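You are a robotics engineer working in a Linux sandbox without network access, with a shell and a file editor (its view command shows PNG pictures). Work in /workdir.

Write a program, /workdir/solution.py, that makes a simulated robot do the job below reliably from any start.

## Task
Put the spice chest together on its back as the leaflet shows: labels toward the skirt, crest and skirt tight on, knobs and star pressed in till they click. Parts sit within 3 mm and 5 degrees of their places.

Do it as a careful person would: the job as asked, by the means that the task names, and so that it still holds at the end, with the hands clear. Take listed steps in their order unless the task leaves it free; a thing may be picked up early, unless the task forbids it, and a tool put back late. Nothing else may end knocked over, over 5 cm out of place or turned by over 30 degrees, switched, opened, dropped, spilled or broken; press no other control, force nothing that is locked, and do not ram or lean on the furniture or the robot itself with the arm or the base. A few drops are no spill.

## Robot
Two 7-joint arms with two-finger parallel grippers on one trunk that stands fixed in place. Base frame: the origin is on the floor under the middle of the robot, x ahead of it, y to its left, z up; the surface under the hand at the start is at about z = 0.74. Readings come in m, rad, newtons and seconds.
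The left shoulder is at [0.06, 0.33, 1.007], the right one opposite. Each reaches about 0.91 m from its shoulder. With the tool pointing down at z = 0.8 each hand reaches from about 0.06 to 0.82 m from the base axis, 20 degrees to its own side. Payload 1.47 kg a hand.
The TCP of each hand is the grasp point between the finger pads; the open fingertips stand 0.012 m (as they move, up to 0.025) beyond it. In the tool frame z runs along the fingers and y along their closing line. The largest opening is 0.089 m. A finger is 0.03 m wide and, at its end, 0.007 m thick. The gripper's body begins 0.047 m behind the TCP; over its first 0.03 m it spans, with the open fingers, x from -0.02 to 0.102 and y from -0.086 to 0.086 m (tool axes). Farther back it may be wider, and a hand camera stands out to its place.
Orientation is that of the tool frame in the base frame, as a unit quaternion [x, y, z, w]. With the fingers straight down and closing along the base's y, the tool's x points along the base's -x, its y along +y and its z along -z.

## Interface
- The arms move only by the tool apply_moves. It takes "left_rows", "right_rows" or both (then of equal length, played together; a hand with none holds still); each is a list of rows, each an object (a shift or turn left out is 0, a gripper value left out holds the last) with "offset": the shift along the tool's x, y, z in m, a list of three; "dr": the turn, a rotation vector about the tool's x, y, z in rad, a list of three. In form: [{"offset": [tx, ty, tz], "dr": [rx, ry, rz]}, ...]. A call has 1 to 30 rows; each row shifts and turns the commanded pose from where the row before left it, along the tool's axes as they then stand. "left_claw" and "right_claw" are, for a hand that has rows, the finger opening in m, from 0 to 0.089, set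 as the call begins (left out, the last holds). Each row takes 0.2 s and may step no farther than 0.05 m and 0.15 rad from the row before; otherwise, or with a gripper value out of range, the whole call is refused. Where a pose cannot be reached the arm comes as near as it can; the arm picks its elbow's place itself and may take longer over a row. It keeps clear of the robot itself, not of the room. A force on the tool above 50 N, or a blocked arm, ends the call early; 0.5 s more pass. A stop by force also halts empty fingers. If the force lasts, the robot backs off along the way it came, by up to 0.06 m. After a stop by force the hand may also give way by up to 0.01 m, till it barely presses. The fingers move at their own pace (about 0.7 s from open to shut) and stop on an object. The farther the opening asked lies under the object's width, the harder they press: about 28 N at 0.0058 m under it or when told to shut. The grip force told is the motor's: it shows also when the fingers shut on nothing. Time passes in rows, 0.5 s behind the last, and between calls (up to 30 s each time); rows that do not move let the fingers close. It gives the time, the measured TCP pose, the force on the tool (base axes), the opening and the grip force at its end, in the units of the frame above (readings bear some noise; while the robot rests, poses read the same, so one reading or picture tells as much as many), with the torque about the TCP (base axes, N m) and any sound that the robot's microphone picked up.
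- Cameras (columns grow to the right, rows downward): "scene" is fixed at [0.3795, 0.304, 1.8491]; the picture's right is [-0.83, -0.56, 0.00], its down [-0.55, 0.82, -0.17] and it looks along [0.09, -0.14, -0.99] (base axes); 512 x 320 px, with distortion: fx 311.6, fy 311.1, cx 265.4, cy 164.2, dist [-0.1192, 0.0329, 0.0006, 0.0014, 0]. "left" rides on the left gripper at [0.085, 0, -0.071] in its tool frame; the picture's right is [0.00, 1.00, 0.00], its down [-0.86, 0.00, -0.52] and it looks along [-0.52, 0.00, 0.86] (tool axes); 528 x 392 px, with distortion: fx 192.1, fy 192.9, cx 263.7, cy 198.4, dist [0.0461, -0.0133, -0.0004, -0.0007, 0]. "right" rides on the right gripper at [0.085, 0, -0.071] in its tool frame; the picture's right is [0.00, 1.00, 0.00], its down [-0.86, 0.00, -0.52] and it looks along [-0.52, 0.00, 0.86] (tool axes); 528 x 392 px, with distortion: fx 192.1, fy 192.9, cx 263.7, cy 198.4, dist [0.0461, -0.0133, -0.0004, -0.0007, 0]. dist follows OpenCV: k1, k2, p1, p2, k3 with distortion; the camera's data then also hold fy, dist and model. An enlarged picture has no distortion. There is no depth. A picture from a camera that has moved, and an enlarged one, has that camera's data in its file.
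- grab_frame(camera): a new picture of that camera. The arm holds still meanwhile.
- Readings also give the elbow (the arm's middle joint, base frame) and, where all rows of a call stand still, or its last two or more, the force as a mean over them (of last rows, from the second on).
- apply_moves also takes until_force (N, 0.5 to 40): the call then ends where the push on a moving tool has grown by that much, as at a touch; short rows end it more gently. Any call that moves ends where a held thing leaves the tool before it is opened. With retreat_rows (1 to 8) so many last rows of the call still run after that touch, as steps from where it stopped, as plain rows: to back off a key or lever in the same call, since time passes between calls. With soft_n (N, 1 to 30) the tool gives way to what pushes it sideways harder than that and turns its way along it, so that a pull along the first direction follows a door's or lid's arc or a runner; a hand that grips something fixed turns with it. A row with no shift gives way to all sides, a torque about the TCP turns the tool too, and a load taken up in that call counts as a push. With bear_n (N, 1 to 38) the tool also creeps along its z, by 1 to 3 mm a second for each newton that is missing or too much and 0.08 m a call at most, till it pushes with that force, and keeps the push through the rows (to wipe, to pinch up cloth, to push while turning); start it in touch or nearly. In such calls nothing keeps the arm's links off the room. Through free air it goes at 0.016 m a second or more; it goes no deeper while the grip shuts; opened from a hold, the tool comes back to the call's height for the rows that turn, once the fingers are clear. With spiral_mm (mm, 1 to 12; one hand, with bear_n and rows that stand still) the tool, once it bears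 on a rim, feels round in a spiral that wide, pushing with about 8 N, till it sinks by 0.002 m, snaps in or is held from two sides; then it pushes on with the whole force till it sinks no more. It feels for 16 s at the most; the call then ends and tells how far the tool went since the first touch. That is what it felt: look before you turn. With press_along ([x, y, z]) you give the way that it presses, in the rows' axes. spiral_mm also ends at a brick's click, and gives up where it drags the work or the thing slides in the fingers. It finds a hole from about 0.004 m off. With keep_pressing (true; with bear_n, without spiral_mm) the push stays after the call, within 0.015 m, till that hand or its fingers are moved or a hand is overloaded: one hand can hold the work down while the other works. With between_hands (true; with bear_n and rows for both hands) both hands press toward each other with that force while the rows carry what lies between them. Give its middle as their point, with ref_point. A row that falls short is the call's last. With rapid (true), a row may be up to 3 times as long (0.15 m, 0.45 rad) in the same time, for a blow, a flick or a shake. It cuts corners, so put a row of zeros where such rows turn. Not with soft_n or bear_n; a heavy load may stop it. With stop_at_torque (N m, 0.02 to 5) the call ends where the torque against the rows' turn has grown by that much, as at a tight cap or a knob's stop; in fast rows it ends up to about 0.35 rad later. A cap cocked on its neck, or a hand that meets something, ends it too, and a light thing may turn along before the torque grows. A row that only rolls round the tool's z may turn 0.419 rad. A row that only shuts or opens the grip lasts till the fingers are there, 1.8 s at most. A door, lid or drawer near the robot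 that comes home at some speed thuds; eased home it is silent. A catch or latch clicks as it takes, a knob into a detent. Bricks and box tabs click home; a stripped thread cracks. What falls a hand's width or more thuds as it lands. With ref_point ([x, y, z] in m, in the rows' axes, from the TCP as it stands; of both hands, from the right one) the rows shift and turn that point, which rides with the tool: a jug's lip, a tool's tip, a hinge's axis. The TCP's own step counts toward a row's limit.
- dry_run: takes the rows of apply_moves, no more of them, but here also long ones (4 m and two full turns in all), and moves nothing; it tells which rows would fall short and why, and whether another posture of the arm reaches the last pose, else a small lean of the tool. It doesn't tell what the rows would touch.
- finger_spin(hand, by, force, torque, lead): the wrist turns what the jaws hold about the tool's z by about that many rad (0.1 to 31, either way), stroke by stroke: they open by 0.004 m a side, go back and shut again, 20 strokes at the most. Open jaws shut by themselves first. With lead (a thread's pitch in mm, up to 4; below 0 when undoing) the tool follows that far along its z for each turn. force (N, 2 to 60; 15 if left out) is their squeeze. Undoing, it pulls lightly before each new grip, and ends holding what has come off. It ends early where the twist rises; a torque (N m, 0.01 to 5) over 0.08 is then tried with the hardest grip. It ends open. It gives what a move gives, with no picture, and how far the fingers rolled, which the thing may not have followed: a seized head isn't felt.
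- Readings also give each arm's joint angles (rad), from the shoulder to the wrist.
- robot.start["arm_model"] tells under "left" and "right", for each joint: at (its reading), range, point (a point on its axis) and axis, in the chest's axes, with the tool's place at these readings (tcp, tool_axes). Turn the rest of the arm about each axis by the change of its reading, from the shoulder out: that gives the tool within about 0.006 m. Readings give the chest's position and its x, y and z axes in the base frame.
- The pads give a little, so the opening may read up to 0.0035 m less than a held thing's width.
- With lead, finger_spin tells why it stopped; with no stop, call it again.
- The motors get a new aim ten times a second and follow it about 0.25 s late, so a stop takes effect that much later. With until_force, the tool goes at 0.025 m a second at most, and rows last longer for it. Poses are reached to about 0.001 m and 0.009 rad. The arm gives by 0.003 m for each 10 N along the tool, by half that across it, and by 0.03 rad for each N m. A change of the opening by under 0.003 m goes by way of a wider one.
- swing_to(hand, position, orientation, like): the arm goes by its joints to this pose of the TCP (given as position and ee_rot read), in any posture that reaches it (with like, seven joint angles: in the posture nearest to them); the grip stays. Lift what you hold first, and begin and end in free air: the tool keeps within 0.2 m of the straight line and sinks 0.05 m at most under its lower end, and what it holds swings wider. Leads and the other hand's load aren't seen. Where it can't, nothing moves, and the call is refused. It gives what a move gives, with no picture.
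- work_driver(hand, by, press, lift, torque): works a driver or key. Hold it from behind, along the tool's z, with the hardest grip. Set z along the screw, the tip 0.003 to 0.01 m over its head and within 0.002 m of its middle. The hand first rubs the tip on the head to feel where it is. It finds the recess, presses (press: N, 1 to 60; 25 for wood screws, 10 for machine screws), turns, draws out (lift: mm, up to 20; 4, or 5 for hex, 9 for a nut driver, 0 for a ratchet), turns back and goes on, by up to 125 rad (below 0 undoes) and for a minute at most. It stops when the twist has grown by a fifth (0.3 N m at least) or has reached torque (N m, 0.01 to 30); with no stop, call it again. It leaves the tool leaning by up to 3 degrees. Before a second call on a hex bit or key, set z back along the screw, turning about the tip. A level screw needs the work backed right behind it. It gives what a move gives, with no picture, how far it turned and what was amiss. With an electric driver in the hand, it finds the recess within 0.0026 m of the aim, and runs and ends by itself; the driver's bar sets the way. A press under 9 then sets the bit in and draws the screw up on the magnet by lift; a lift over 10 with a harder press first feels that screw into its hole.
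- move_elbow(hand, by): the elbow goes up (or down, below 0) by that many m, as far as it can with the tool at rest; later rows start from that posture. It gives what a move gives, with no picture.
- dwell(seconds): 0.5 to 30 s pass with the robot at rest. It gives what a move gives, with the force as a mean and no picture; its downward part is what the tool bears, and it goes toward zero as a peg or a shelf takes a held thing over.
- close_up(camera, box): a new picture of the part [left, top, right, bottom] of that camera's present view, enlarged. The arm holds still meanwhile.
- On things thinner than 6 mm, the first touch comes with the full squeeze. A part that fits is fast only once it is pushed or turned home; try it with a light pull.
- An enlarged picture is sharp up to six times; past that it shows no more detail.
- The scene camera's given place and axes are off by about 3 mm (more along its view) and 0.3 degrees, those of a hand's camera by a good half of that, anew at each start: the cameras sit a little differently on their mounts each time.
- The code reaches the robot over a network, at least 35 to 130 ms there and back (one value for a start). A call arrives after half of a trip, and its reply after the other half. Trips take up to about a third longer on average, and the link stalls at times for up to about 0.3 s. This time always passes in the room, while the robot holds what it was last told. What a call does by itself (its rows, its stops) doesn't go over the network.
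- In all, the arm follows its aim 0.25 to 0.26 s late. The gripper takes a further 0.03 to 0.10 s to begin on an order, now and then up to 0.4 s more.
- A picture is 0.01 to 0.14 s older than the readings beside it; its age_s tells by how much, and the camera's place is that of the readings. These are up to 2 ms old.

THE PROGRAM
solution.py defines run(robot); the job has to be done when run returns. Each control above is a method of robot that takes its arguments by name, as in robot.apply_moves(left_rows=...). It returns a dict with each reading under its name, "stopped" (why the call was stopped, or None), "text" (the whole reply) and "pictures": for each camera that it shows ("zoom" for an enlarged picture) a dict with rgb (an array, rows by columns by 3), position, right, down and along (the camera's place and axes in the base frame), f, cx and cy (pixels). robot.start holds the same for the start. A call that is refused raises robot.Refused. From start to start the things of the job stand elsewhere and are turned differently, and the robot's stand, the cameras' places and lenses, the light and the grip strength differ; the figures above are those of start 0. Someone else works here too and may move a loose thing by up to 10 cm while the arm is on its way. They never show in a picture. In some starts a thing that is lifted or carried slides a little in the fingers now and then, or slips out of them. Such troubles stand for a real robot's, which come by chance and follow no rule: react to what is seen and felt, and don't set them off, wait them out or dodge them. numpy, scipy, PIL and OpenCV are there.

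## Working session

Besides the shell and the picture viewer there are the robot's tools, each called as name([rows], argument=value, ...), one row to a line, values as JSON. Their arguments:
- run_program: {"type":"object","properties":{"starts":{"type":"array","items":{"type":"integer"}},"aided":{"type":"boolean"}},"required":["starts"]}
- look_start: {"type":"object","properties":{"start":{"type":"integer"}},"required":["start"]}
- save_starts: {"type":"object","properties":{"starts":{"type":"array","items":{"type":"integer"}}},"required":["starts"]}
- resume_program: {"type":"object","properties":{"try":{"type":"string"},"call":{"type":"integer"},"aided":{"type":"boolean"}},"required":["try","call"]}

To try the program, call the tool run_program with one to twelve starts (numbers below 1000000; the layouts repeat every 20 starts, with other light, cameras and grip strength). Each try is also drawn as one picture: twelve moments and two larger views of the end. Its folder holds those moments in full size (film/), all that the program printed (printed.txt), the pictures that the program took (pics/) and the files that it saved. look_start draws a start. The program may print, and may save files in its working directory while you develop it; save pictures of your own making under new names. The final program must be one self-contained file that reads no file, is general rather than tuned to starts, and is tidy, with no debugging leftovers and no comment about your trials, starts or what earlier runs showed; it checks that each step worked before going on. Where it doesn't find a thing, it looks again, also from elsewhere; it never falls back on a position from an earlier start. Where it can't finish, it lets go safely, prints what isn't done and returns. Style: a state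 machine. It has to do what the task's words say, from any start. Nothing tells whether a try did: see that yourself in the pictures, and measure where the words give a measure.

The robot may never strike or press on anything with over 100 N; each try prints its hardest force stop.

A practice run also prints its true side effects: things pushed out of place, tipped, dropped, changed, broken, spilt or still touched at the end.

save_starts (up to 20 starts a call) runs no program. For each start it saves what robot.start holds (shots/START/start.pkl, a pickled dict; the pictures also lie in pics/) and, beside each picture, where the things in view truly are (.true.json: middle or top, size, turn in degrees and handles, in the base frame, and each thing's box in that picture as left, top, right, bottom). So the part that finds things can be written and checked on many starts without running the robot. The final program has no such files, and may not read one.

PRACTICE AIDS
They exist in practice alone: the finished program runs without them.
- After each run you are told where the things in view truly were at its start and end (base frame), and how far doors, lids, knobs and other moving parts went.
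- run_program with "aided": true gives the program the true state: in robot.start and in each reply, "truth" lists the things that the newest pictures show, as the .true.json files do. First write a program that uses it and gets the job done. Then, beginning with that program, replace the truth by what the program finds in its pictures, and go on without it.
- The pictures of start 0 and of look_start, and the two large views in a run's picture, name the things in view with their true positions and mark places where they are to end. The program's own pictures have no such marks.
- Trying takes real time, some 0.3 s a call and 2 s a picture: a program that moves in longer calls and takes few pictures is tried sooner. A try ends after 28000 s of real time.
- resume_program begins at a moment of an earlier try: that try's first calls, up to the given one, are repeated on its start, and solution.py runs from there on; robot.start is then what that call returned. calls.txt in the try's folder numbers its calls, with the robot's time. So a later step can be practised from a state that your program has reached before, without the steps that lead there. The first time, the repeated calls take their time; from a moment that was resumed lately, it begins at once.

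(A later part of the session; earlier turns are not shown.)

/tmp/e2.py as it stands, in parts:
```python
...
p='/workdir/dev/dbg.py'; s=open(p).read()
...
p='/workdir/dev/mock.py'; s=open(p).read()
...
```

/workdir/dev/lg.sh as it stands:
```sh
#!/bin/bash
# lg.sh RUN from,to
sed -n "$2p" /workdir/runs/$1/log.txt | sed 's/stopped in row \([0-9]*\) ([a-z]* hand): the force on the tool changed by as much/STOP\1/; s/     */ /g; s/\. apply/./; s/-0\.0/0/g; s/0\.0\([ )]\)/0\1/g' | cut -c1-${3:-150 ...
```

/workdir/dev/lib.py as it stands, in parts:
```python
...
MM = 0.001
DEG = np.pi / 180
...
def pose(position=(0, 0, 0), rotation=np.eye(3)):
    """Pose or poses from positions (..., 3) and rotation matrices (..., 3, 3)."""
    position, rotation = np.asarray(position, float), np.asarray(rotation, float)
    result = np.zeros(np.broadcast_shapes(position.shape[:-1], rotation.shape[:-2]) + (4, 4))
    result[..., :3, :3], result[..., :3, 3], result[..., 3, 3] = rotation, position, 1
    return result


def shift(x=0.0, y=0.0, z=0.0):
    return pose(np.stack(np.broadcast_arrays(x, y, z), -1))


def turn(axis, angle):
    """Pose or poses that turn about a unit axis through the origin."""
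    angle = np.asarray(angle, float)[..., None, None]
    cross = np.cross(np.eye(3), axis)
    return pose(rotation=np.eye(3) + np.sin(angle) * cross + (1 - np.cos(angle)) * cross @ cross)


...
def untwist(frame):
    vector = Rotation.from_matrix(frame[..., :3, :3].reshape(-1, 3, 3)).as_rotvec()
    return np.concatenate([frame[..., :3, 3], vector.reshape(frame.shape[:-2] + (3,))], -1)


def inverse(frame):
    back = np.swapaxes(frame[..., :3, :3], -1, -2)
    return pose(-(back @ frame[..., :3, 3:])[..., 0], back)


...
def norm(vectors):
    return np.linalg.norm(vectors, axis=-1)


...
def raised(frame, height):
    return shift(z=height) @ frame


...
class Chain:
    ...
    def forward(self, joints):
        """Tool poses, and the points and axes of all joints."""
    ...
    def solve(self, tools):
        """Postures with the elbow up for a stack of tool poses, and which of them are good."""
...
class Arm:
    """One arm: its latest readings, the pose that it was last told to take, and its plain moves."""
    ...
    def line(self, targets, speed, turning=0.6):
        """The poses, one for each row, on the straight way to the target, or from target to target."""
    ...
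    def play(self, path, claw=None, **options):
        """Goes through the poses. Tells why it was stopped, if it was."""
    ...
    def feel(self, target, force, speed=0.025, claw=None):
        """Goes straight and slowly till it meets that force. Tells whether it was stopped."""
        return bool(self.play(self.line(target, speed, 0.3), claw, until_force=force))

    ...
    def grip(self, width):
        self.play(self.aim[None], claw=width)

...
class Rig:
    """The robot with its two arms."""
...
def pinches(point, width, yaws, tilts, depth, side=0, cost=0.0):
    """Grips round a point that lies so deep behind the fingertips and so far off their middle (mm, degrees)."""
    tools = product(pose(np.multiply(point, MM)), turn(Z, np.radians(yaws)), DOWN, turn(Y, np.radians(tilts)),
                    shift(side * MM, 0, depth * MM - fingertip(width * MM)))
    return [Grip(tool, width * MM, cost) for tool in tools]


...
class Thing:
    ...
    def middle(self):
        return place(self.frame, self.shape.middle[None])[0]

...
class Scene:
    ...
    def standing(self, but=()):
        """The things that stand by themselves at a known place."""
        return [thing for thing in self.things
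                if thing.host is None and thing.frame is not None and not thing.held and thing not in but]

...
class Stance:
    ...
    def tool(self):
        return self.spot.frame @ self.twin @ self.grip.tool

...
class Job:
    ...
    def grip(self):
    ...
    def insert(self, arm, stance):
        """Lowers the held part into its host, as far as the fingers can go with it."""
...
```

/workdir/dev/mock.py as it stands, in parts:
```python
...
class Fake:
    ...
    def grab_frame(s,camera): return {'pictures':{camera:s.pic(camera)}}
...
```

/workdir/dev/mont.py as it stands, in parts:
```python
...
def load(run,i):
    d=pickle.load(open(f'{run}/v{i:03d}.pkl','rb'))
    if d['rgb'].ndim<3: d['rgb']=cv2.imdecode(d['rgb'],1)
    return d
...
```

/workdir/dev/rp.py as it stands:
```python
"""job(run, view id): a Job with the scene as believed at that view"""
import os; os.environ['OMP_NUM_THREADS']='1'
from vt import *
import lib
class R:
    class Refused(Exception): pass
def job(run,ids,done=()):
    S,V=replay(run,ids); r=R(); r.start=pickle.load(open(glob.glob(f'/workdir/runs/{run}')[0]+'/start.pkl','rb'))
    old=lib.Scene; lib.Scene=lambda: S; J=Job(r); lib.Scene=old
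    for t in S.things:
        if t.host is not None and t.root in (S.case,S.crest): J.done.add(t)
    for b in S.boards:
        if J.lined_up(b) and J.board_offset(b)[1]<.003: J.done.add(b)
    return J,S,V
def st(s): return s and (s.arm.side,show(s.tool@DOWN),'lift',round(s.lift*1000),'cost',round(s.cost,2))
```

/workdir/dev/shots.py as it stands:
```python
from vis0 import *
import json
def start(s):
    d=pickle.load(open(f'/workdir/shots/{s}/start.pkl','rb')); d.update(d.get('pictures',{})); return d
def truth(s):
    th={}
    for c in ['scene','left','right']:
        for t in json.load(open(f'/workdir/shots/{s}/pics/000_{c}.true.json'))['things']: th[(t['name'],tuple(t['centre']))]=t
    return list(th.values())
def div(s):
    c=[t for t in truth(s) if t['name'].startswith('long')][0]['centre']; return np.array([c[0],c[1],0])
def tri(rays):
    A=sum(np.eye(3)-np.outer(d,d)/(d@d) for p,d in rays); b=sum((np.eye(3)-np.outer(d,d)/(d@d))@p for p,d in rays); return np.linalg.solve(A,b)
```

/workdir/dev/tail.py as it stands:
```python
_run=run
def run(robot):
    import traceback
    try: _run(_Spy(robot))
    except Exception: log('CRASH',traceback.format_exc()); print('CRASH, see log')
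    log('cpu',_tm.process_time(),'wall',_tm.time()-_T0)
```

```bash
cd /workdir/dev && python - <<'E'
from shots import *
import numpy as np
print([(n,tuple(np.round(div(n)[:2],3)),round(float(np.hypot(div(n)[0]-.06,div(n)[1]-.33)),3)) for n in range(20)])
E
cd ..; dev/lg.sh 019_start28 44,104 170 | grep -v "fit \|trk "; dev/lg.sh 019_start18 36,56 170; grep -h "GRIP long" runs/019_*/log.txt | cut -c1-110
```

```text
[(0, (np.float64(0.704), np.float64(0.485)), 0.662), (1, (np.float64(0.754), np.float64(0.535)), 0.724), (2, (np.float64(0.704), np.float64(0.485)), 0.662), (3, (np.float64(0.704), np.float64(0.435)), 0.653), (4, (np.float64(0.754), np.float64(0.385)), 0.696), (5, (np.float64(0.754), np.float64(0.485)), 0.711), (6, (np.float64(0.704), np.float64(0.535)), 0.676), (7, (np.float64(0.754), np.float64(0.385)), 0.696), (8, (np.float64(0.804), np.float64(0.385)), 0.746), (9, (np.float64(0.754), np.float64(0.485)), 0.711), (10, (np.float64(0.654), np.float64(0.535)), 0.628), (11, (np.float64(0.754), np.float64(0.585)), 0.739), (12, (np.float64(0.704), np.float64(0.485)), 0.662), (13, (np.float64(0.704), np.float64(0.485)), 0.662), (14, (np.float64(0.704), np.float64(0.485)), 0.662), (15, (np.float64(0.754), np.float64(0.585)), 0.739), (16, (np.float64(0.754), np.float64(0.435)), 0.702), (17, (np.float64(0.604), np.float64(0.485)), 0.566), (18, (np.float64(0.804), np.float64(0.435)), 0.751), (19, (np.float64(0.704), np.float64(0.485)), 0.662)]
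[ 158 c77] APPROACH long divider
[ 165 c80] GRIP long divider l tool (800.4 384.6 797.9 89.9 9.0) lift 0.00 open 28.07 cost 1.18 table 
[ 169 c81] . l 13   F (0.4 -0.9 0.5) T (-0.1 -0.1 0.3) w 27.60 off (0.7 -0.4 -1.2)
[ 171 c82] . l 1   F (-5.8 -0.6 0.9) T (-0.1 6.8 0.5) w 6.20 off (-0.7 -0.5 -1.2)
[ 172 c83] CARRY long divider
[ 174 c84] . l 3 stopped in row 3 (left hand): the held thing left the tool; the comman  F (0.8 -0.2 3.8) T (0.3 0.6 0.1) w 0.00 off (233.9 201.0 129.3)
[ 174 c84] SETBACK long divider : the left arm was stopped: stopped in row 3 (left hand): the held thing left the tool; the commanded pose is now the measured one
[ 174 c84] RECOVER long divider
[ 176 c85] SETBACK long divider : it has slipped out of the fingers
[ 176 c85] SEARCH long divider
[ 182 c90] found long divider (803.6 384.7 747.6 90.1 0)
[ 182 c90] APPROACH long divider
[ 191 c94] GRIP long divider l tool (799.2 384.0 798.0 -90 9.0) lift 0.00 open 28.07 cost 1.16 table 
[ 196 c95] . l 13   F (-0.1 -0.4 0.4) T (0.1 0 0.2) w 27.90 off (0.6 -0.5 0.5)
[ 197 c96] . l 1   F (5.0 0.4 0.3) T (0 5.4 -0.1) w 6.20 off (-0.3 -0.4 0.3)
[ 198 c97] CARRY long divider
[ 200 c98] . l 2 stopped in row 2 (left hand): the held thing left the tool; the comman  F (0.1 -0.9 2.3) T (0.3 0.1 0.1) w 0.00 off (227.5 201.1 88.7)
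[ 200 c98] SETBACK long divider : the left arm was stopped: stopped in row 2 (left hand): the held thing left the tool; the commanded pose is now the measured one
[ 200 c98] RECOVER long divider
[ 201 c99] SETBACK long divider : it has slipped out of the fingers
[ 201 c99] SEARCH long divider
[ 207 c104] found long divider (803.0 385.2 747.2 90.1 0)
[ 207 c104] APPROACH long divider
[ 216 c108] GRIP long divider l tool (799.0 383.7 797.7 -90 9.0) lift 0.00 open 28.07 cost 1.16 table 
[ 220 c109] . l 13   F (-0.2 0.8 -1.0) T (0 0 0.1) w 28.10 off (-0.2 0.1 0.7)
[ 222 c110] . l 1   F (5.4 1.2 -0.2) T (-1.5 4.9 0.3) w 6.40 off (-0.1 0 1.1)
[ 223 c111] CARRY long divider
[ 225 c112] . l 2 stopped in row 2 (left hand): the held thing left the tool; the comman  F (-0.6 0 4.4) T (0.1 0 0.1) w 0.00 off (235.8 200.3 118.9)
[ 225 c112] SETBACK long divider : the left arm was stopped: stopped in row 2 (left hand): the held thing left the tool; the commanded pose is now the measured one
[ 225 c112] RECOVER long divider
[ 226 c113] SETBACK long divider : it has slipped out of the fingers
[ 226 c113] SEARCH long divider
[ 232 c118] found long divider (802.7 384.5 747.5 90 0)
[ 232 c118] APPROACH long divider
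[ 241 c122] GRIP long divider l tool (800.2 385.2 798.0 -90 9.0) lift 0.00 open 28.07 cost 1.18 table 
[ 245 c123] . l 12   F (-1.5 0.4 -0.9) T (0.1 0.1 0.1) w 28.20 off (0.4 0 -1.3)
[ 246 c124] . l 1   F (3.1 -0.3 -0.7) T (-0.1 5.9 0.1) w 6.60 off (-1.0 0.4 -1.3)
[ 247 c125] CARRY long divider
[ 253 c128] hand long divider v 35 ok 0.84 0.70 (0.4 -0.1 -10.8 0 -0.1 -0.1) lean 0.21
[ 253 c129] PLACE long divider l tool (572.0 184.3 805.3 0.1 0.1) lift 0.00 open 13.00 cost 0.00 case GOAL
[ 256 c130] . l 5   F (0.2 0.5 -0.6) T (-0.2 0.3 -0.5) w 5.80 off (0.4 -0.4 56.8)
[ 262 c131] . l 24   F (0.5 -1.5 0.1) T (-1.1 -0.1 -0.2) w 5.80 off (0.1 0.4 50.3)
[ 263 c132] . l 3   F (0.7 -0.6 0.2) T (-0.8 0.3 0.2) w 5.80 off (0.3 0.4 43.4)
[ 266 c134] . l 10 stopped in row 10 (left hand): the force on the tool changed by as muc  F (0.6 -0.1 0.6) T (-0.1 0.1 -0.1) w 5.80 off (1.0 0.7 4.6)
[ 269 c137] APPROACH short divider
[ 275 c140] GRIP short divider l tool (716.0 383.9 807.0 90 0) lift 0.00 open 21.00 cost 0.23 table 
[ 136 c64] . l 7   F (0.6 -0.7 -4.0) T (1.8 -2.0 0.2) w 14.80 off (-0.8 -0.1 0.3)
[ 139 c67] trk case v 20 ok 0.83 0.88 (-0.2 0.2 0 0 0 -0.3)
[ 139 c67] APPROACH long divider
[ 144 c70] trk rack v 21 ok 0.75 0.66 (0.6 -0.5 0 0 0 0)
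[ 144 c70] fit long divider v 21 ok 0.87 0.88 (-0.3 0.1 -0.1 0 0 0)
[ 144 c70] GRIP long divider l tool (800.9 432.7 797.7 92.4 17.4) lift 0.00 open 28.07 cost 1.24 table 
[ 148 c71] . l 14   F (0.5 0.4 -0.5) T (0 -0.2 -0.1) w 27.80 off (-0.4 -0.2 0.4)
[ 150 c72] . l 1   F (-2.8 0 -0.3) T (0.3 6.6 -0.3) w 6.50 off (-1.7 0 0.1)
[ 152 c73] CARRY long divider
[ 160 c77] hand long divider v 22 ok 0.84 0.64 (0 -0.1 0.6 0 0 -0.1) lean 0.21
[ 160 c78] trk case v 23 ok 0.86 0.88 (-0.5 0.3 -0.1 0 0 0)
[ 160 c78] PLACE long divider l tool (617.1 201.3 795.9 -15.2 15.0) lift 0.00 open 13.00 cost 0.03 case GOAL
[ 163 c79] . l 7   F (0.1 0.8 -0.1) T (-0.3 -0.4 -0.2) w 6.00 off (-0.8 -1.1 57.1)
[ 168 c80] . l 24   F (-0.4 -0.1 2.4) T (-0.3 -1.3 -0.3) w 6.00 off (0.7 0.4 50.3)
[ 169 c81] . l 3   F (-4.1 -0.3 4.6) T (-1.6 -3.7 -1.1) w 6.00 off (0.6 0.9 46.4)
[ 169 c81] SETBACK long divider : one end is caught on the rim
[ 169 c81] RECOVER long divider
[ 170 c82] SEARCH long divider
[ 178 c86] CARRY long divider
[ 178 c86] SETBACK long divider : there is no way to put it down
[ 178 c86] RECOVER long divider
[ 135 c60] GRIP long divider l tool (754.9 432.2 798.7 90.1 15.0) lift 0.00 open 21.00 cost 0.32 table 
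[  95 c42] GRIP long divider l tool (603.9 484.3 798.8 -90.0 0.0) lift 0.00 open 21.00 cost 0.00 table 
[ 144 c70] GRIP long divider l tool (800.9 432.7 797.7 92.4 17.4) lift 0.00 open 28.07 cost 1.24 table 
[  98 c40] GRIP long divider l tool (704.2 485.3 798.9 90.0 0.0) lift 0.00 open 21.00 cost 0.00 table 
[ 136 c58] GRIP long divider l tool (754.5 531.9 798.0 90.1 15.0) lift 0.00 open 21.00 cost 0.47 table 
[ 100 c42] GRIP long divider l tool (703.9 485.3 798.9 -90.0 0.0) lift 0.00 open 21.00 cost 0.00 table 
[ 117 c49] GRIP long divider l tool (753.7 385.3 798.8 -90.0 0.0) lift 0.00 open 21.00 cost 0.27 table 
[ 126 c61] GRIP long divider l tool (753.9 481.7 798.5 90.0 15.0) lift 0.00 open 21.00 cost 0.36 table 
[  78 c28] GRIP long divider l tool (704.4 535.0 798.8 90.0 0.0) lift 0.00 open 21.00 cost 0.02 table 
[ 122 c59] GRIP long divider l tool (754.3 385.5 798.8 90.0 0.0) lift 0.00 open 21.00 cost 0.28 table 
[ 165 c80] GRIP long divider l tool (800.4 384.6 797.9 89.9 9.0) lift 0.00 open 28.07 cost 1.18 table 
[ 191 c94] GRIP long divider l tool (799.2 384.0 798.0 -90.0 9.0) lift 0.00 open 28.07 cost 1.16 table 
[ 216 c108] GRIP long divider l tool (799.0 383.7 797.7 -90.0 9.0) lift 0.00 open 28.07 cost 1.16 table 
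[ 241 c122] GRIP long divider l tool (800.2 385.2 798.0 -90.0 9.0) lift 0.00 open 28.07 cost 1.18 table 
[ 103 c43] GRIP long divider l tool (654.7 534.4 798.3 90.0 0.0) lift 0.00 open 21.00 cost 0.00 table 
```

```bash
cd /workdir && sed -n 76,86p runs/019_start28/calls.txt | cut -c1-150; cat dev/build.py; cat > dev/x_rack.py <<'E'
def run(robot):
    rig=Rig.__new__(Rig); rig.robot=robot; import pickle
    st=dict(robot.start); s0=pickle.load(open('/workdir/runs/019_start28/start.pkl','rb'))
    st['arm_model']=s0['arm_model']; st['pictures']=s0['pictures']
    for k in ('chest position','chest axes'): st.setdefault(k,s0[k])
    rig.start=st; rig.sounds=[]; rig.arms=rig.left,rig.right=[Arm(rig,s,st) for s in('left','right')]
    a=rig.left; f=open('log.txt','w'); np.set_printoptions(precision=1,suppress=True)
    def log(*x): print(*x,file=f,flush=True)
    def err(T): return untwist(inverse(T)@a.tool)*np.r_[[1000]*3,[57.3]*3]
    def truth():
        r=robot.grab_frame(camera='left'); return [(t['name'],t['centre'],t.get('tilt'),t['yaw']) for t in r['truth'] if 'long' in t['name']]
    log(truth(),a.tool.round(3))
    yaw=0 if a.tool[1,0]>0 else 180
    for roll,depth in ((7.5,30),(6,30),(5,30),(4,30),(6,20)):
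        base=shift(.8038,.385,.755)@turn(Y,-3*DEG)@shift(z=.049-depth/2*MM)@turn(Y,-(roll-3)*DEG)
        T=base@turn(Z,np.pi/2)@pinches((0,0,0),6,yaw,0,depth/2)[0].tool
        up=turn(Y,-3*DEG)[:3,2]
        s=a.play(a.line(pose(.04*up)@T,.1),claw=.024); s2=a.play(a.line(T,.04))
        span=norm(a.chain.forward(a.joints)[1][4]-a.chain.shoulder)
        log('roll',roll,depth,s,s2,'err',err(T),'span',round(span,4),'J',a.joints.round(2).tolist())
        a.grip(0); log('  shut',a.force,a.torque*10,a.width,err(T))
        for h in (3,7,12,20):
            s=a.play(a.line(pose(h*MM*up)@T,.025)); log('  up',h,s,a.force,a.torque*10,a.width,err(pose(h*MM*up)@T))
        log(truth())
        a.feel(T,10); a.grip(.024); a.play(a.line(pose(.04*up)@T,.1))
E
python dev/build.py x_rack.py
```

```text
76 158.2 s apply_moves
77 158.2 s grab_frame
78 163.0 s swing_to
79 165.0 s apply_moves
80 165.0 s close_up
81 169.4 s apply_moves
82 171.3 s apply_moves
83 172.5 s apply_moves
84 174.4 s apply_moves
85 176.3 s apply_moves
86 178.2 s swing_to
"""build.py [extra files...]: concatenates src/*.py (and dev extras) into solution.py; lib() imports them"""
import glob,sys,types
def text(extra=()):
    return ''.join(open(f).read() for f in sorted(glob.glob('/workdir/src/*.py')))+''.join('\n'+open('/workdir/dev/'+f).read() for f in extra)
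if __name__=='__main__':
    open('/workdir/solution.py','w').write(text(sys.argv[1:])); open('/workdir/dev/lib.py','w').write(text())
```

resume_program(try="019_start28", call=80, aided=true)

```text
start 28: the program ran to its end; ended at 219 s after 56 calls; force stops 0; side effects: none; picture: runs/020_start28/film.png
truly, at the start (base frame, m): black spice chest case middle [0.684, 0.152, 0.771], turned -89.0 degrees; long slotted divider middle [0.804, 0.385, 0.776], turned -90.0 degrees; short slotted divider middle [0.716, 0.385, 0.776], turned -90.0 degrees; short slotted divider middle [0.76, 0.385, 0.776], turned -90.0 degrees; red spice drawer middle [0.694, -0.205, 0.774], turned -100.0 degrees; yellow spice drawer middle [0.695, -0.29, 0.774], turned 15.0 degrees; green spice drawer middle [0.509, -0.05, 0.774], turned -135.0 degrees; blue spice drawer middle [0.758, -0.022, 0.774], turned 14.0 degrees; cream spice drawer middle [0.784, -0.218, 0.774], turned 169.0 degrees; brown spice drawer middle [0.655, -0.07, 0.774], turned -14.0 degrees; arched crest board middle [0.637, 0.381, 0.748], turned -88.0 degrees; scalloped skirt board middle [0.538, 0.432, 0.748], turned -85.0 degrees; wooden drawer knob middle [0.574, 0.216, 0.754], turned -148.0 degrees; wooden drawer knob middle [0.545, 0.15, 0.754], turned 110.0 degrees; wooden drawer knob middle [0.636, -0.135, 0.754], turned -98.0 degrees; wooden drawer knob middle [0.53, 0.095, 0.754], turned 113.0 degrees
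truly, at the end (base frame, m): black spice chest case middle [0.573, 0.184, 0.771], turned 0.0 degrees; long slotted divider middle [0.849, 0.383, 0.743], turned -93.0 degrees; short slotted divider middle [0.716, 0.385, 0.776], turned -90.0 degrees; short slotted divider middle [0.76, 0.385, 0.776], turned -90.0 degrees; red spice drawer middle [0.694, -0.205, 0.774], turned -100.0 degrees; yellow spice drawer middle [0.695, -0.29, 0.774], turned 15.0 degrees; green spice drawer middle [0.509, -0.05, 0.774], turned -135.0 degrees; blue spice drawer middle [0.758, -0.022, 0.774], turned 14.0 degrees; cream spice drawer middle [0.784, -0.218, 0.774], turned 169.0 degrees; brown spice drawer middle [0.655, -0.07, 0.774], turned -14.0 degrees; arched crest board middle [0.637, 0.381, 0.748], turned -88.0 degrees; scalloped skirt board middle [0.538, 0.432, 0.748], turned -85.0 degrees; wooden drawer knob middle [0.515, -0.192, 0.764], turned -169.0 degrees; wooden drawer knob middle [0.54, -0.125, 0.764], turned 108.0 degrees; wooden drawer knob middle [0.636, -0.135, 0.754], turned -98.0 degrees; wooden drawer knob middle [0.53, 0.095, 0.754], turned 113.0 degrees
```

```bash
cd /workdir && cut -c1-260 runs/020_start28/log.txt
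```

```text
[('long slotted divider', [0.804, 0.385, 0.776], 0, -90.0)] [[ 0.   1.   0.2  0.8]
 [ 1.  -0.  -0.   0.4]
 [-0.   0.2 -1.   0.9]
 [ 0.   0.   0.   1. ]]
roll 7.5 30 None None err [ 0.9  1.  -0.4 -0.  -0.1 -0.3] span 0.6369 J [-0.07, 1.14, -0.02, 0.78, 0.04, 1.08, 1.48]
  shut [-4.1 -0.6  1. ] [-0.2  4.  -0.9] 0.0061 [ 1.  -1.1 -0.5  0.8 -0.1 -0.2]
  up 3 None [-1.5  2.  -4.3] [ 0.2  3.8 -0.6] 0.0061 [ 1.  -1.4  2.5  0.8 -0.1 -0.2]
  up 7 None [  2.9   1.1 -10.1] [ 0.2  2.8 -0.4] 0.0061 [ 1.  -1.8  6.4  0.7  0.  -0.2]
  up 12 None [  7.2   1.1 -16.4] [ 0.3  1.6 -0.5] 0.0061 [ 1.  -2.3 11.   0.9  0.  -0.2]
  up 20 None [  7.8   2.3 -17.5] [ 0.   0.7 -0.2] 0.0061 [ 0.4 -2.6 15.1  0.9  0.  -0.2]
[('long slotted divider', [0.802, 0.385, 0.777], 6, -90.0)]
roll 6 30 None None err [ 1.   1.2 -0.3 -0.   0.  -0. ] span 0.6438 J [-0.07, 1.21, -0.03, 0.65, 0.04, 1.18, 1.48]
  shut [-4.5 -0.8  1.2] [ 0.2  2.4 -0.4] 0.0061 [ 1.1 -0.5  0.   0.5 -0.  -0. ]
  up 3 None [-0.6 -1.  -4.5] [ 0.3  1.4 -0.1] 0.0061 [ 1.1 -0.8  2.9  0.5 -0.  -0. ]
  up 7 None [-5.5 -0.6  0.8] [ 0.5  2.7 -0.3] 0.0061 [ 0.8 -0.6 -2.1  0.4  0.1  0. ]
  up 12 None [-2.9  0.1 -1.6] [ 0.2  1.9 -0.6] 0.0061 [ 0.2 -0.5 -0.6  0.2  0.1  0. ]
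  up 20 None [ 0.1  0.7 -1. ] [0.4 0.5 0. ] 0.0061 [-0.4 -1.   1.2 -0.   0.  -0. ]
[('long slotted divider', [0.802, 0.383, 0.795], 6, -90.0)]
roll 5 30 None None err [ 0.8  0.5  1.  -0.1  0.1  0. ] span 0.6471 J [-0.07, 1.27, -0.04, 0.55, 0.04, 1.24, 1.48]
  shut [-3.1 -0.4  1.1] [0.1 1.4 0. ] 0.0061 [ 0.2 -0.2  0.8  0.2 -0.1 -0.1]
  up 3 None [-2.9 -0.9 -0.4] [ 0.3  1.4 -0.2] 0.0061 [ 0.2 -0.4  1.6  0.3  0.  -0.1]
  up 7 None [-2.8 -0.6 -0.9] [ 0.   1.7 -0.1] 0.0061 [ 0.2 -0.2  0.8  0.3  0.  -0.1]
  up 12 None [-0.9  0.4  0.5] [0.  2.1 0. ] 0.0061 [-0.3  0.1 -0.4 -0.1 -0.1 -0. ]
  up 20 None [ 0.3 -0.4  1.4] [0.1 0.3 0.4] 0.0061 [-0.1  0.7  0.9 -0.1 -0.1 -0. ]
[('long slotted divider', [0.803, 0.384, 0.796], 5, -90.0)]
roll 4 30 None None err [-1.1  0.2  1.9 -0.9  0.  -0.1] span 0.6478 J [-0.06, 1.29, -0.04, 0.51, 0.05, 1.26, 1.48]
  shut [-1.4  0.4  0.4] [-0.2  1.   0.3] 0.0062 [-1.3 -0.4  1.7 -0.7  0.  -0.1]
  up 3 None [-0.1  0.2 -0.5] [ 0.  -0.3  0.2] 0.0062 [-0.9 -0.6  1.6 -0.9  0.  -0.1]
  up 7 None [ 0.6 -1.  -0.8] [-0.2  0.  -0.3] 0.0062 [-0.3 -0.8  1.7 -0.9  0.  -0.1]
  up 12 None [-0.2  0.5 -0.4] [ 0.2  0.  -0.1] 0.0062 [-0.6 -0.4  2.1 -0.9  0.  -0.1]
  up 20 None [-0.7 -0.3 -0.2] [ 0.1 -0.5  0.1] 0.0062 [ 0.2 -0.5  0.8 -0.9  0.  -0.1]
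[('long slotted divider', [0.802, 0.386, 0.796], 5, -90.0)]
roll 6 20 None None err [-0.6 -0.6  0.9 -0.6  0.1  0. ] span 0.6387 J [-0.05, 1.14, -0.05, 0.75, 0.06, 1.13, 1.48]
  shut [ 1.5 -0.1  0.4] [0.2 1.6 0.1] 0.0061 [-0.9 -1.3  1.1 -0.2  0.1  0. ]
  up 3 None [ 2.2 -1.  -3.6] [ 0.1  1.4 -0.2] 0.0061 [-0.9 -1.5  4.1 -0.3  0.  -0. ]
  up 7 None [ 4.7 -1.2 -9.7] [ 0.2  0.5 -0.4] 0.0061 [-0.8 -1.7  7.9 -0.2  0.  -0. ]
  up 12 None [-7.2 -0.6 -0.3] [-0.3  3.7 -0.6] 0.0061 [ 2.2 -0.8  0.4 -0.2  0.1  0. ]
  up 20 None [ 0.2  0.1 -0.5] [-0.3  0.2  0.2] 0.0061 [ 0.7  1.3  1.1 -0.6  0.1  0. ]
[('long slotted divider', [0.804, 0.387, 0.796], 6, -90.0)]
```

```bash
cd /workdir && for d in runs/01[6789]_*; do [ -f $d/log.txt ] || continue; awk -v d=$(basename $d) 'NR>3000{exit} /GRIP/{g=$0} /slipped out/{s=1; print d, substr(g,1,75); next} s&&/found|now/{print "      ", substr($0,1,90); s=0}' $d/log.txt; done | cut -c1-120 | grep -v "start28.*long\|found long divider (80"; dev/lg.sh 019_start19 153,200 150 | sed "s/\['hardest[^]]*\]//" | grep -v "\. swing\|UNSEEN" | head -34
```

```text
016_start9 [ 171 c98] GRIP crest l tool (554.6 466.1 765.9 -66.9 0.0) lift 0.00 open 7
       [ 185 c107]     found crest (533.4 455.5 740.1 -64.3 0.0)
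016_start9 [ 390 c242] GRIP cream drawer l tool (670.9 -134.1 817.4 -50.8 30.0) lift 0
       [ 406 c252]     found cream drawer (638.4 95.9 763.0 0.9 88.0)
018_start11 [ 437 c251] GRIP blue drawer l tool (543.9 -165.2 809.9 6.5 15.0) lift 0.00
       [ 455 c263]     found blue drawer (570.2 -140.5 739.7 88.6 0.0)
018_start11 [ 464 c267] GRIP blue drawer l tool (570.1 -136.5 812.0 -91.6 15.0) lift 0.
       [ 481 c277]     found blue drawer None
019_start18 [  75 c28] GRIP crest l tool (580.7 341.5 765.0 -82.9 0.0) lift 0.00 open 7
       [  88 c36]     found crest (609.5 344.6 740.1 96.8 0.0)
019_start19 [ 297 c161] GRIP brown drawer l tool (603.2 -66.8 812.8 -30.3 0.0) lift 0.0
       [ 315 c171]     found brown drawer (643.5 -10.1 768.1 157.0 88.0)
019_start19 [ 328 c175] GRIP brown drawer r tool (702.0 -25.7 787.8 -3.6 2.0) lift 0.00
       [ 353 c185]     found brown drawer (632.8 -58.4 768.0 -147.6 88.0)
019_start19 [ 570 c288] GRIP cream drawer r tool (638.5 -205.9 813.0 -95.7 0.0) lift 0.
       [ 592 c299]     found cream drawer (675.2 -129.9 763.1 -127.2 88.0)
019_start22 [ 197 c98] GRIP skirt l tool (421.1 501.5 766.9 -97.0 0.0) lift 0.00 open 4
       [ 211 c107]     found skirt (399.0 503.4 740.0 -94.5 0.0)
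019_start22 [ 429 c229] GRIP brown drawer r tool (582.1 -30.0 810.3 1.1 0.0) lift 0.00 
       [ 446 c239]     found brown drawer (578.9 -16.5 739.9 101.0 0.0)
019_start26 [  78 c28] GRIP long divider l tool (704.4 535.0 798.8 90.0 0.0) lift 0.00 
       [  97 c38]     found long divider (635.0 432.5 742.9 6.6 90.0)
019_start27 [ 419 c235] GRIP green drawer r tool (742.2 -41.3 817.1 10.4 30.0) lift 0.0
       [ 433 c243]     found green drawer (748.6 -38.9 739.8 11.3 0.0)
019_start28 [ 635 c354] GRIP cream drawer r tool (780.4 -217.0 812.5 -10.7 15.0) lift 0
       [ 655 c364]     found cream drawer (566.1 -42.2 740.1 179.2 0.0)
019_start30 [ 422 c233] GRIP red drawer r tool (660.8 -143.1 810.7 -38.6 15.0) lift 0.0
       [ 444 c245]     found red drawer (665.2 -144.5 763.1 -129.8 88.0)
[ 345 c180] SETBACK brown drawer : the right arm was stopped: stopped in row 11 (right hand): the held thing left the tool; the commanded pose is now 
[ 345 c180] RECOVER brown drawer
[ 346 c181] SETBACK brown drawer : it has slipped out of the fingers
[ 346 c181] SEARCH brown drawer
[ 353 c185] found brown drawer (632.8 -58.4 768.0 -147.6 88.0)
[ 353 c185] fit brown drawer v 52 BAD 0.49 -0.12 (0 0.2 3.1 0.3 0.1 0.4)
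[ 353 c185] APPROACH brown drawer
[ 362 c188] trk brown drawer v 53 ok 0.84 0.88 (0 0.9 0 0.5 0 0)
[ 362 c188] GRIP brown drawer r tool (684.8 -25.8 787.8 32.9 2.0) lift 0.00 open 65.00 cost 3.52 table 
[ 368 c189] . r 14   F (0.4 -0.4 0.5) T (-0.1 -0.1 -0.1) w 64.80 off (0 0.3 -0.7)
[ 369 c190] . r 1   F (0 -0.8 -0.3) T (0.2 0.3 -0.1) w 50.00 off (0 0.3 -0.8)
[ 370 c191] CARRY brown drawer
[ 379 c193] hand brown drawer v 54 ok 0.86 0.89 (0.7 0.1 1.0 -0.1 -0.6 0) lean 88.48
[ 379 c193] PLACE brown drawer r tool (571.2 -31.5 787.0 135.1 2.6) lift 0.00 open 65.00 cost 3.22 table 
[ 384 c194] . r 7   F (-0.1 1.2 1.2) T (-0.7 -0.3 0.3) w 50.00 off (0 0.8 0.3)
[ 386 c197] trk brown drawer v 55 ok 0.78 0.83 (-0.1 0.7 0.6 0.1 0 0)
[ 386 c197] APPROACH brown drawer
[ 399 c202] trk brown drawer v 56 ok 0.79 0.90 (-0.3 -0.6 0.8 0 0 0)
[ 399 c202] GRIP brown drawer l tool (557.2 -17.2 775.0 -44.9 73.0) lift 0.00 open 65.00 cost 2.04 table 
[ 406 c203] . l 16 stopped in row 16 (left hand): the arm was blocked (forearm on somethi ['the left forearm leant on something, up to 54 N', 'hardest
[ 407 c204] . l 1   F (-0.1 0.6 -1.1) T (0 0.3 -0.1) w 64.60 off (-2.8 -2.4 23.
[ 407 c204] SETBACK brown drawer : the fingers met something on the way
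[ 407 c204] RECOVER brown drawer
[ 408 c205] . l 2   F (-0.6 -0.6 0) T (0.1 0.1 -0.3) w 64.60 off (-2.7 -2.1 73.
[ 408 c205] SEARCH brown drawer
[ 421 c210] fit brown drawer v 58 BAD 0.47 -0.14 (0.1 0.7 -0.8 0.9 -0.6 1.2)
[ 421 c210] APPROACH brown drawer
[ 429 c212] . r 2   F (0.7 0.4 0) T (-0.1 0.2 0.1) w 65.40 off (0.4 0 69.8)
[ 429 c213] trk brown drawer v 59 ok 0.85 0.87 (0 1.1 0.1 1.1 0 0)
[ 429 c213] GRIP brown drawer r tool (560.9 -21.2 782.8 135.2 43.0) lift 0.00 open 65.00 cost 2.12 table 
[ 436 c214] . r 15   F (0.2 -0.5 0.9) T (-0.1 0.3 0.1) w 65.40 off (0.1 0.6 0.9
[ 438 c215] . r 1   F (-0.4 -0.5 0) T (0.2 -0.1 0.1) w 50.00 off (-0.3 0.2 0.8)
[ 439 c216] . r 3   F (0 0.6 0.4) T (0.2 -0.2 0.1) w 50.00 off (-0.2 -0.4 22.6)
[ 439 c216] CARRY brown drawer
```

```bash
cd /workdir/dev && python build.py dbg.py tail.py && cat > /tmp/t12.py <<'E'
import sys; sys.path.insert(0,'/workdir/dev')
from rp import *
np.set_printoptions(precision=3,suppress=True)
J,S,V=job('019_start19',[56]); v=V[0]; a=J.rig.left
for T in (v.tools['left'],raised(v.tools['left'],-.045)):
    q,g=a.chain.solve(T[None]); t,p,ax=a.chain.forward(q[0]); print(T[:3,2],T[:3,3],q,g); print(p); print(ax[4:])
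print([(t.name,t.middle.round(2)) for t in S.standing() if norm(t.middle[:2]-p[5,:2])<.2])
J,S,V=job('019_start30',[70]); v=V[0]; a=J.rig.right
T=raised(v.tools['right'],-.05); q,g=a.chain.solve(T[None]); t,p,ax=a.chain.forward(q[0]); print(T[:3,2],q); print(p[3:])
E
python /tmp/t12.py; grep -n "forearm" ../runs/019_start19/log.txt | cut -c1-330 | head -2; grep -l "forearm\|leant" ../runs/0*/log.txt
```

```text
[ 0.68  -0.672 -0.294] [ 0.558 -0.018  0.847] [[ 0.485  0.777 -0.007  2.258 -0.313 -1.173  0.037]] [ True]
[[0.06  0.33  1.007]
 [0.06  0.33  1.007]
 [0.242 0.234 1.216]
 [0.275 0.217 1.179]
 [0.376 0.166 0.847]
 [0.376 0.166 0.847]
 [0.456 0.083 0.891]]
[[-0.096  0.044  0.994]
 [ 0.711  0.702  0.038]
 [-0.68   0.672  0.294]]
[ 0.68  -0.672 -0.294] [ 0.558 -0.018  0.802] [[ 0.498  0.927 -0.016  2.178 -0.299 -1.241  0.022]] [ True]
[[0.06  0.33  1.007]
 [0.06  0.33  1.007]
 [0.266 0.218 1.183]
 [0.294 0.204 1.141]
 [0.376 0.165 0.802]
 [0.376 0.165 0.802]
 [0.456 0.083 0.846]]
[[-0.039  0.006  0.999]
 [ 0.708  0.705  0.023]
 [-0.68   0.672  0.294]]
[('skirt', array([0.53, 0.18, 0.75])), ('star', array([0.4 , 0.09, 0.75])), ('knob', array([0.44, 0.04, 0.75]))]
[ 0.524 -0.438 -0.731] [[ 0.721  0.614 -0.148  1.859 -1.045  0.755  2.125]]
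[[ 0.224 -0.196  1.217]
 [ 0.46  -0.057  0.998]
 [ 0.46  -0.057  0.998]
 [ 0.53  -0.031  0.9  ]]
172:[ 406 c203]     . apply l 16 stopped in row 16 (left hand): the arm was blocked (forearm on somethi ['the left forearm leant on something, up to 54 N', 'hardest press of base, trunk or arm so far: 52 N', 'stops so far: 1'] F (-0.4 -0.4 1.1) T (-0.2 -0.1 -0.1) w 64.60 off (-2.7 -2.3 23.4)
../runs/019_start19/log.txt
```

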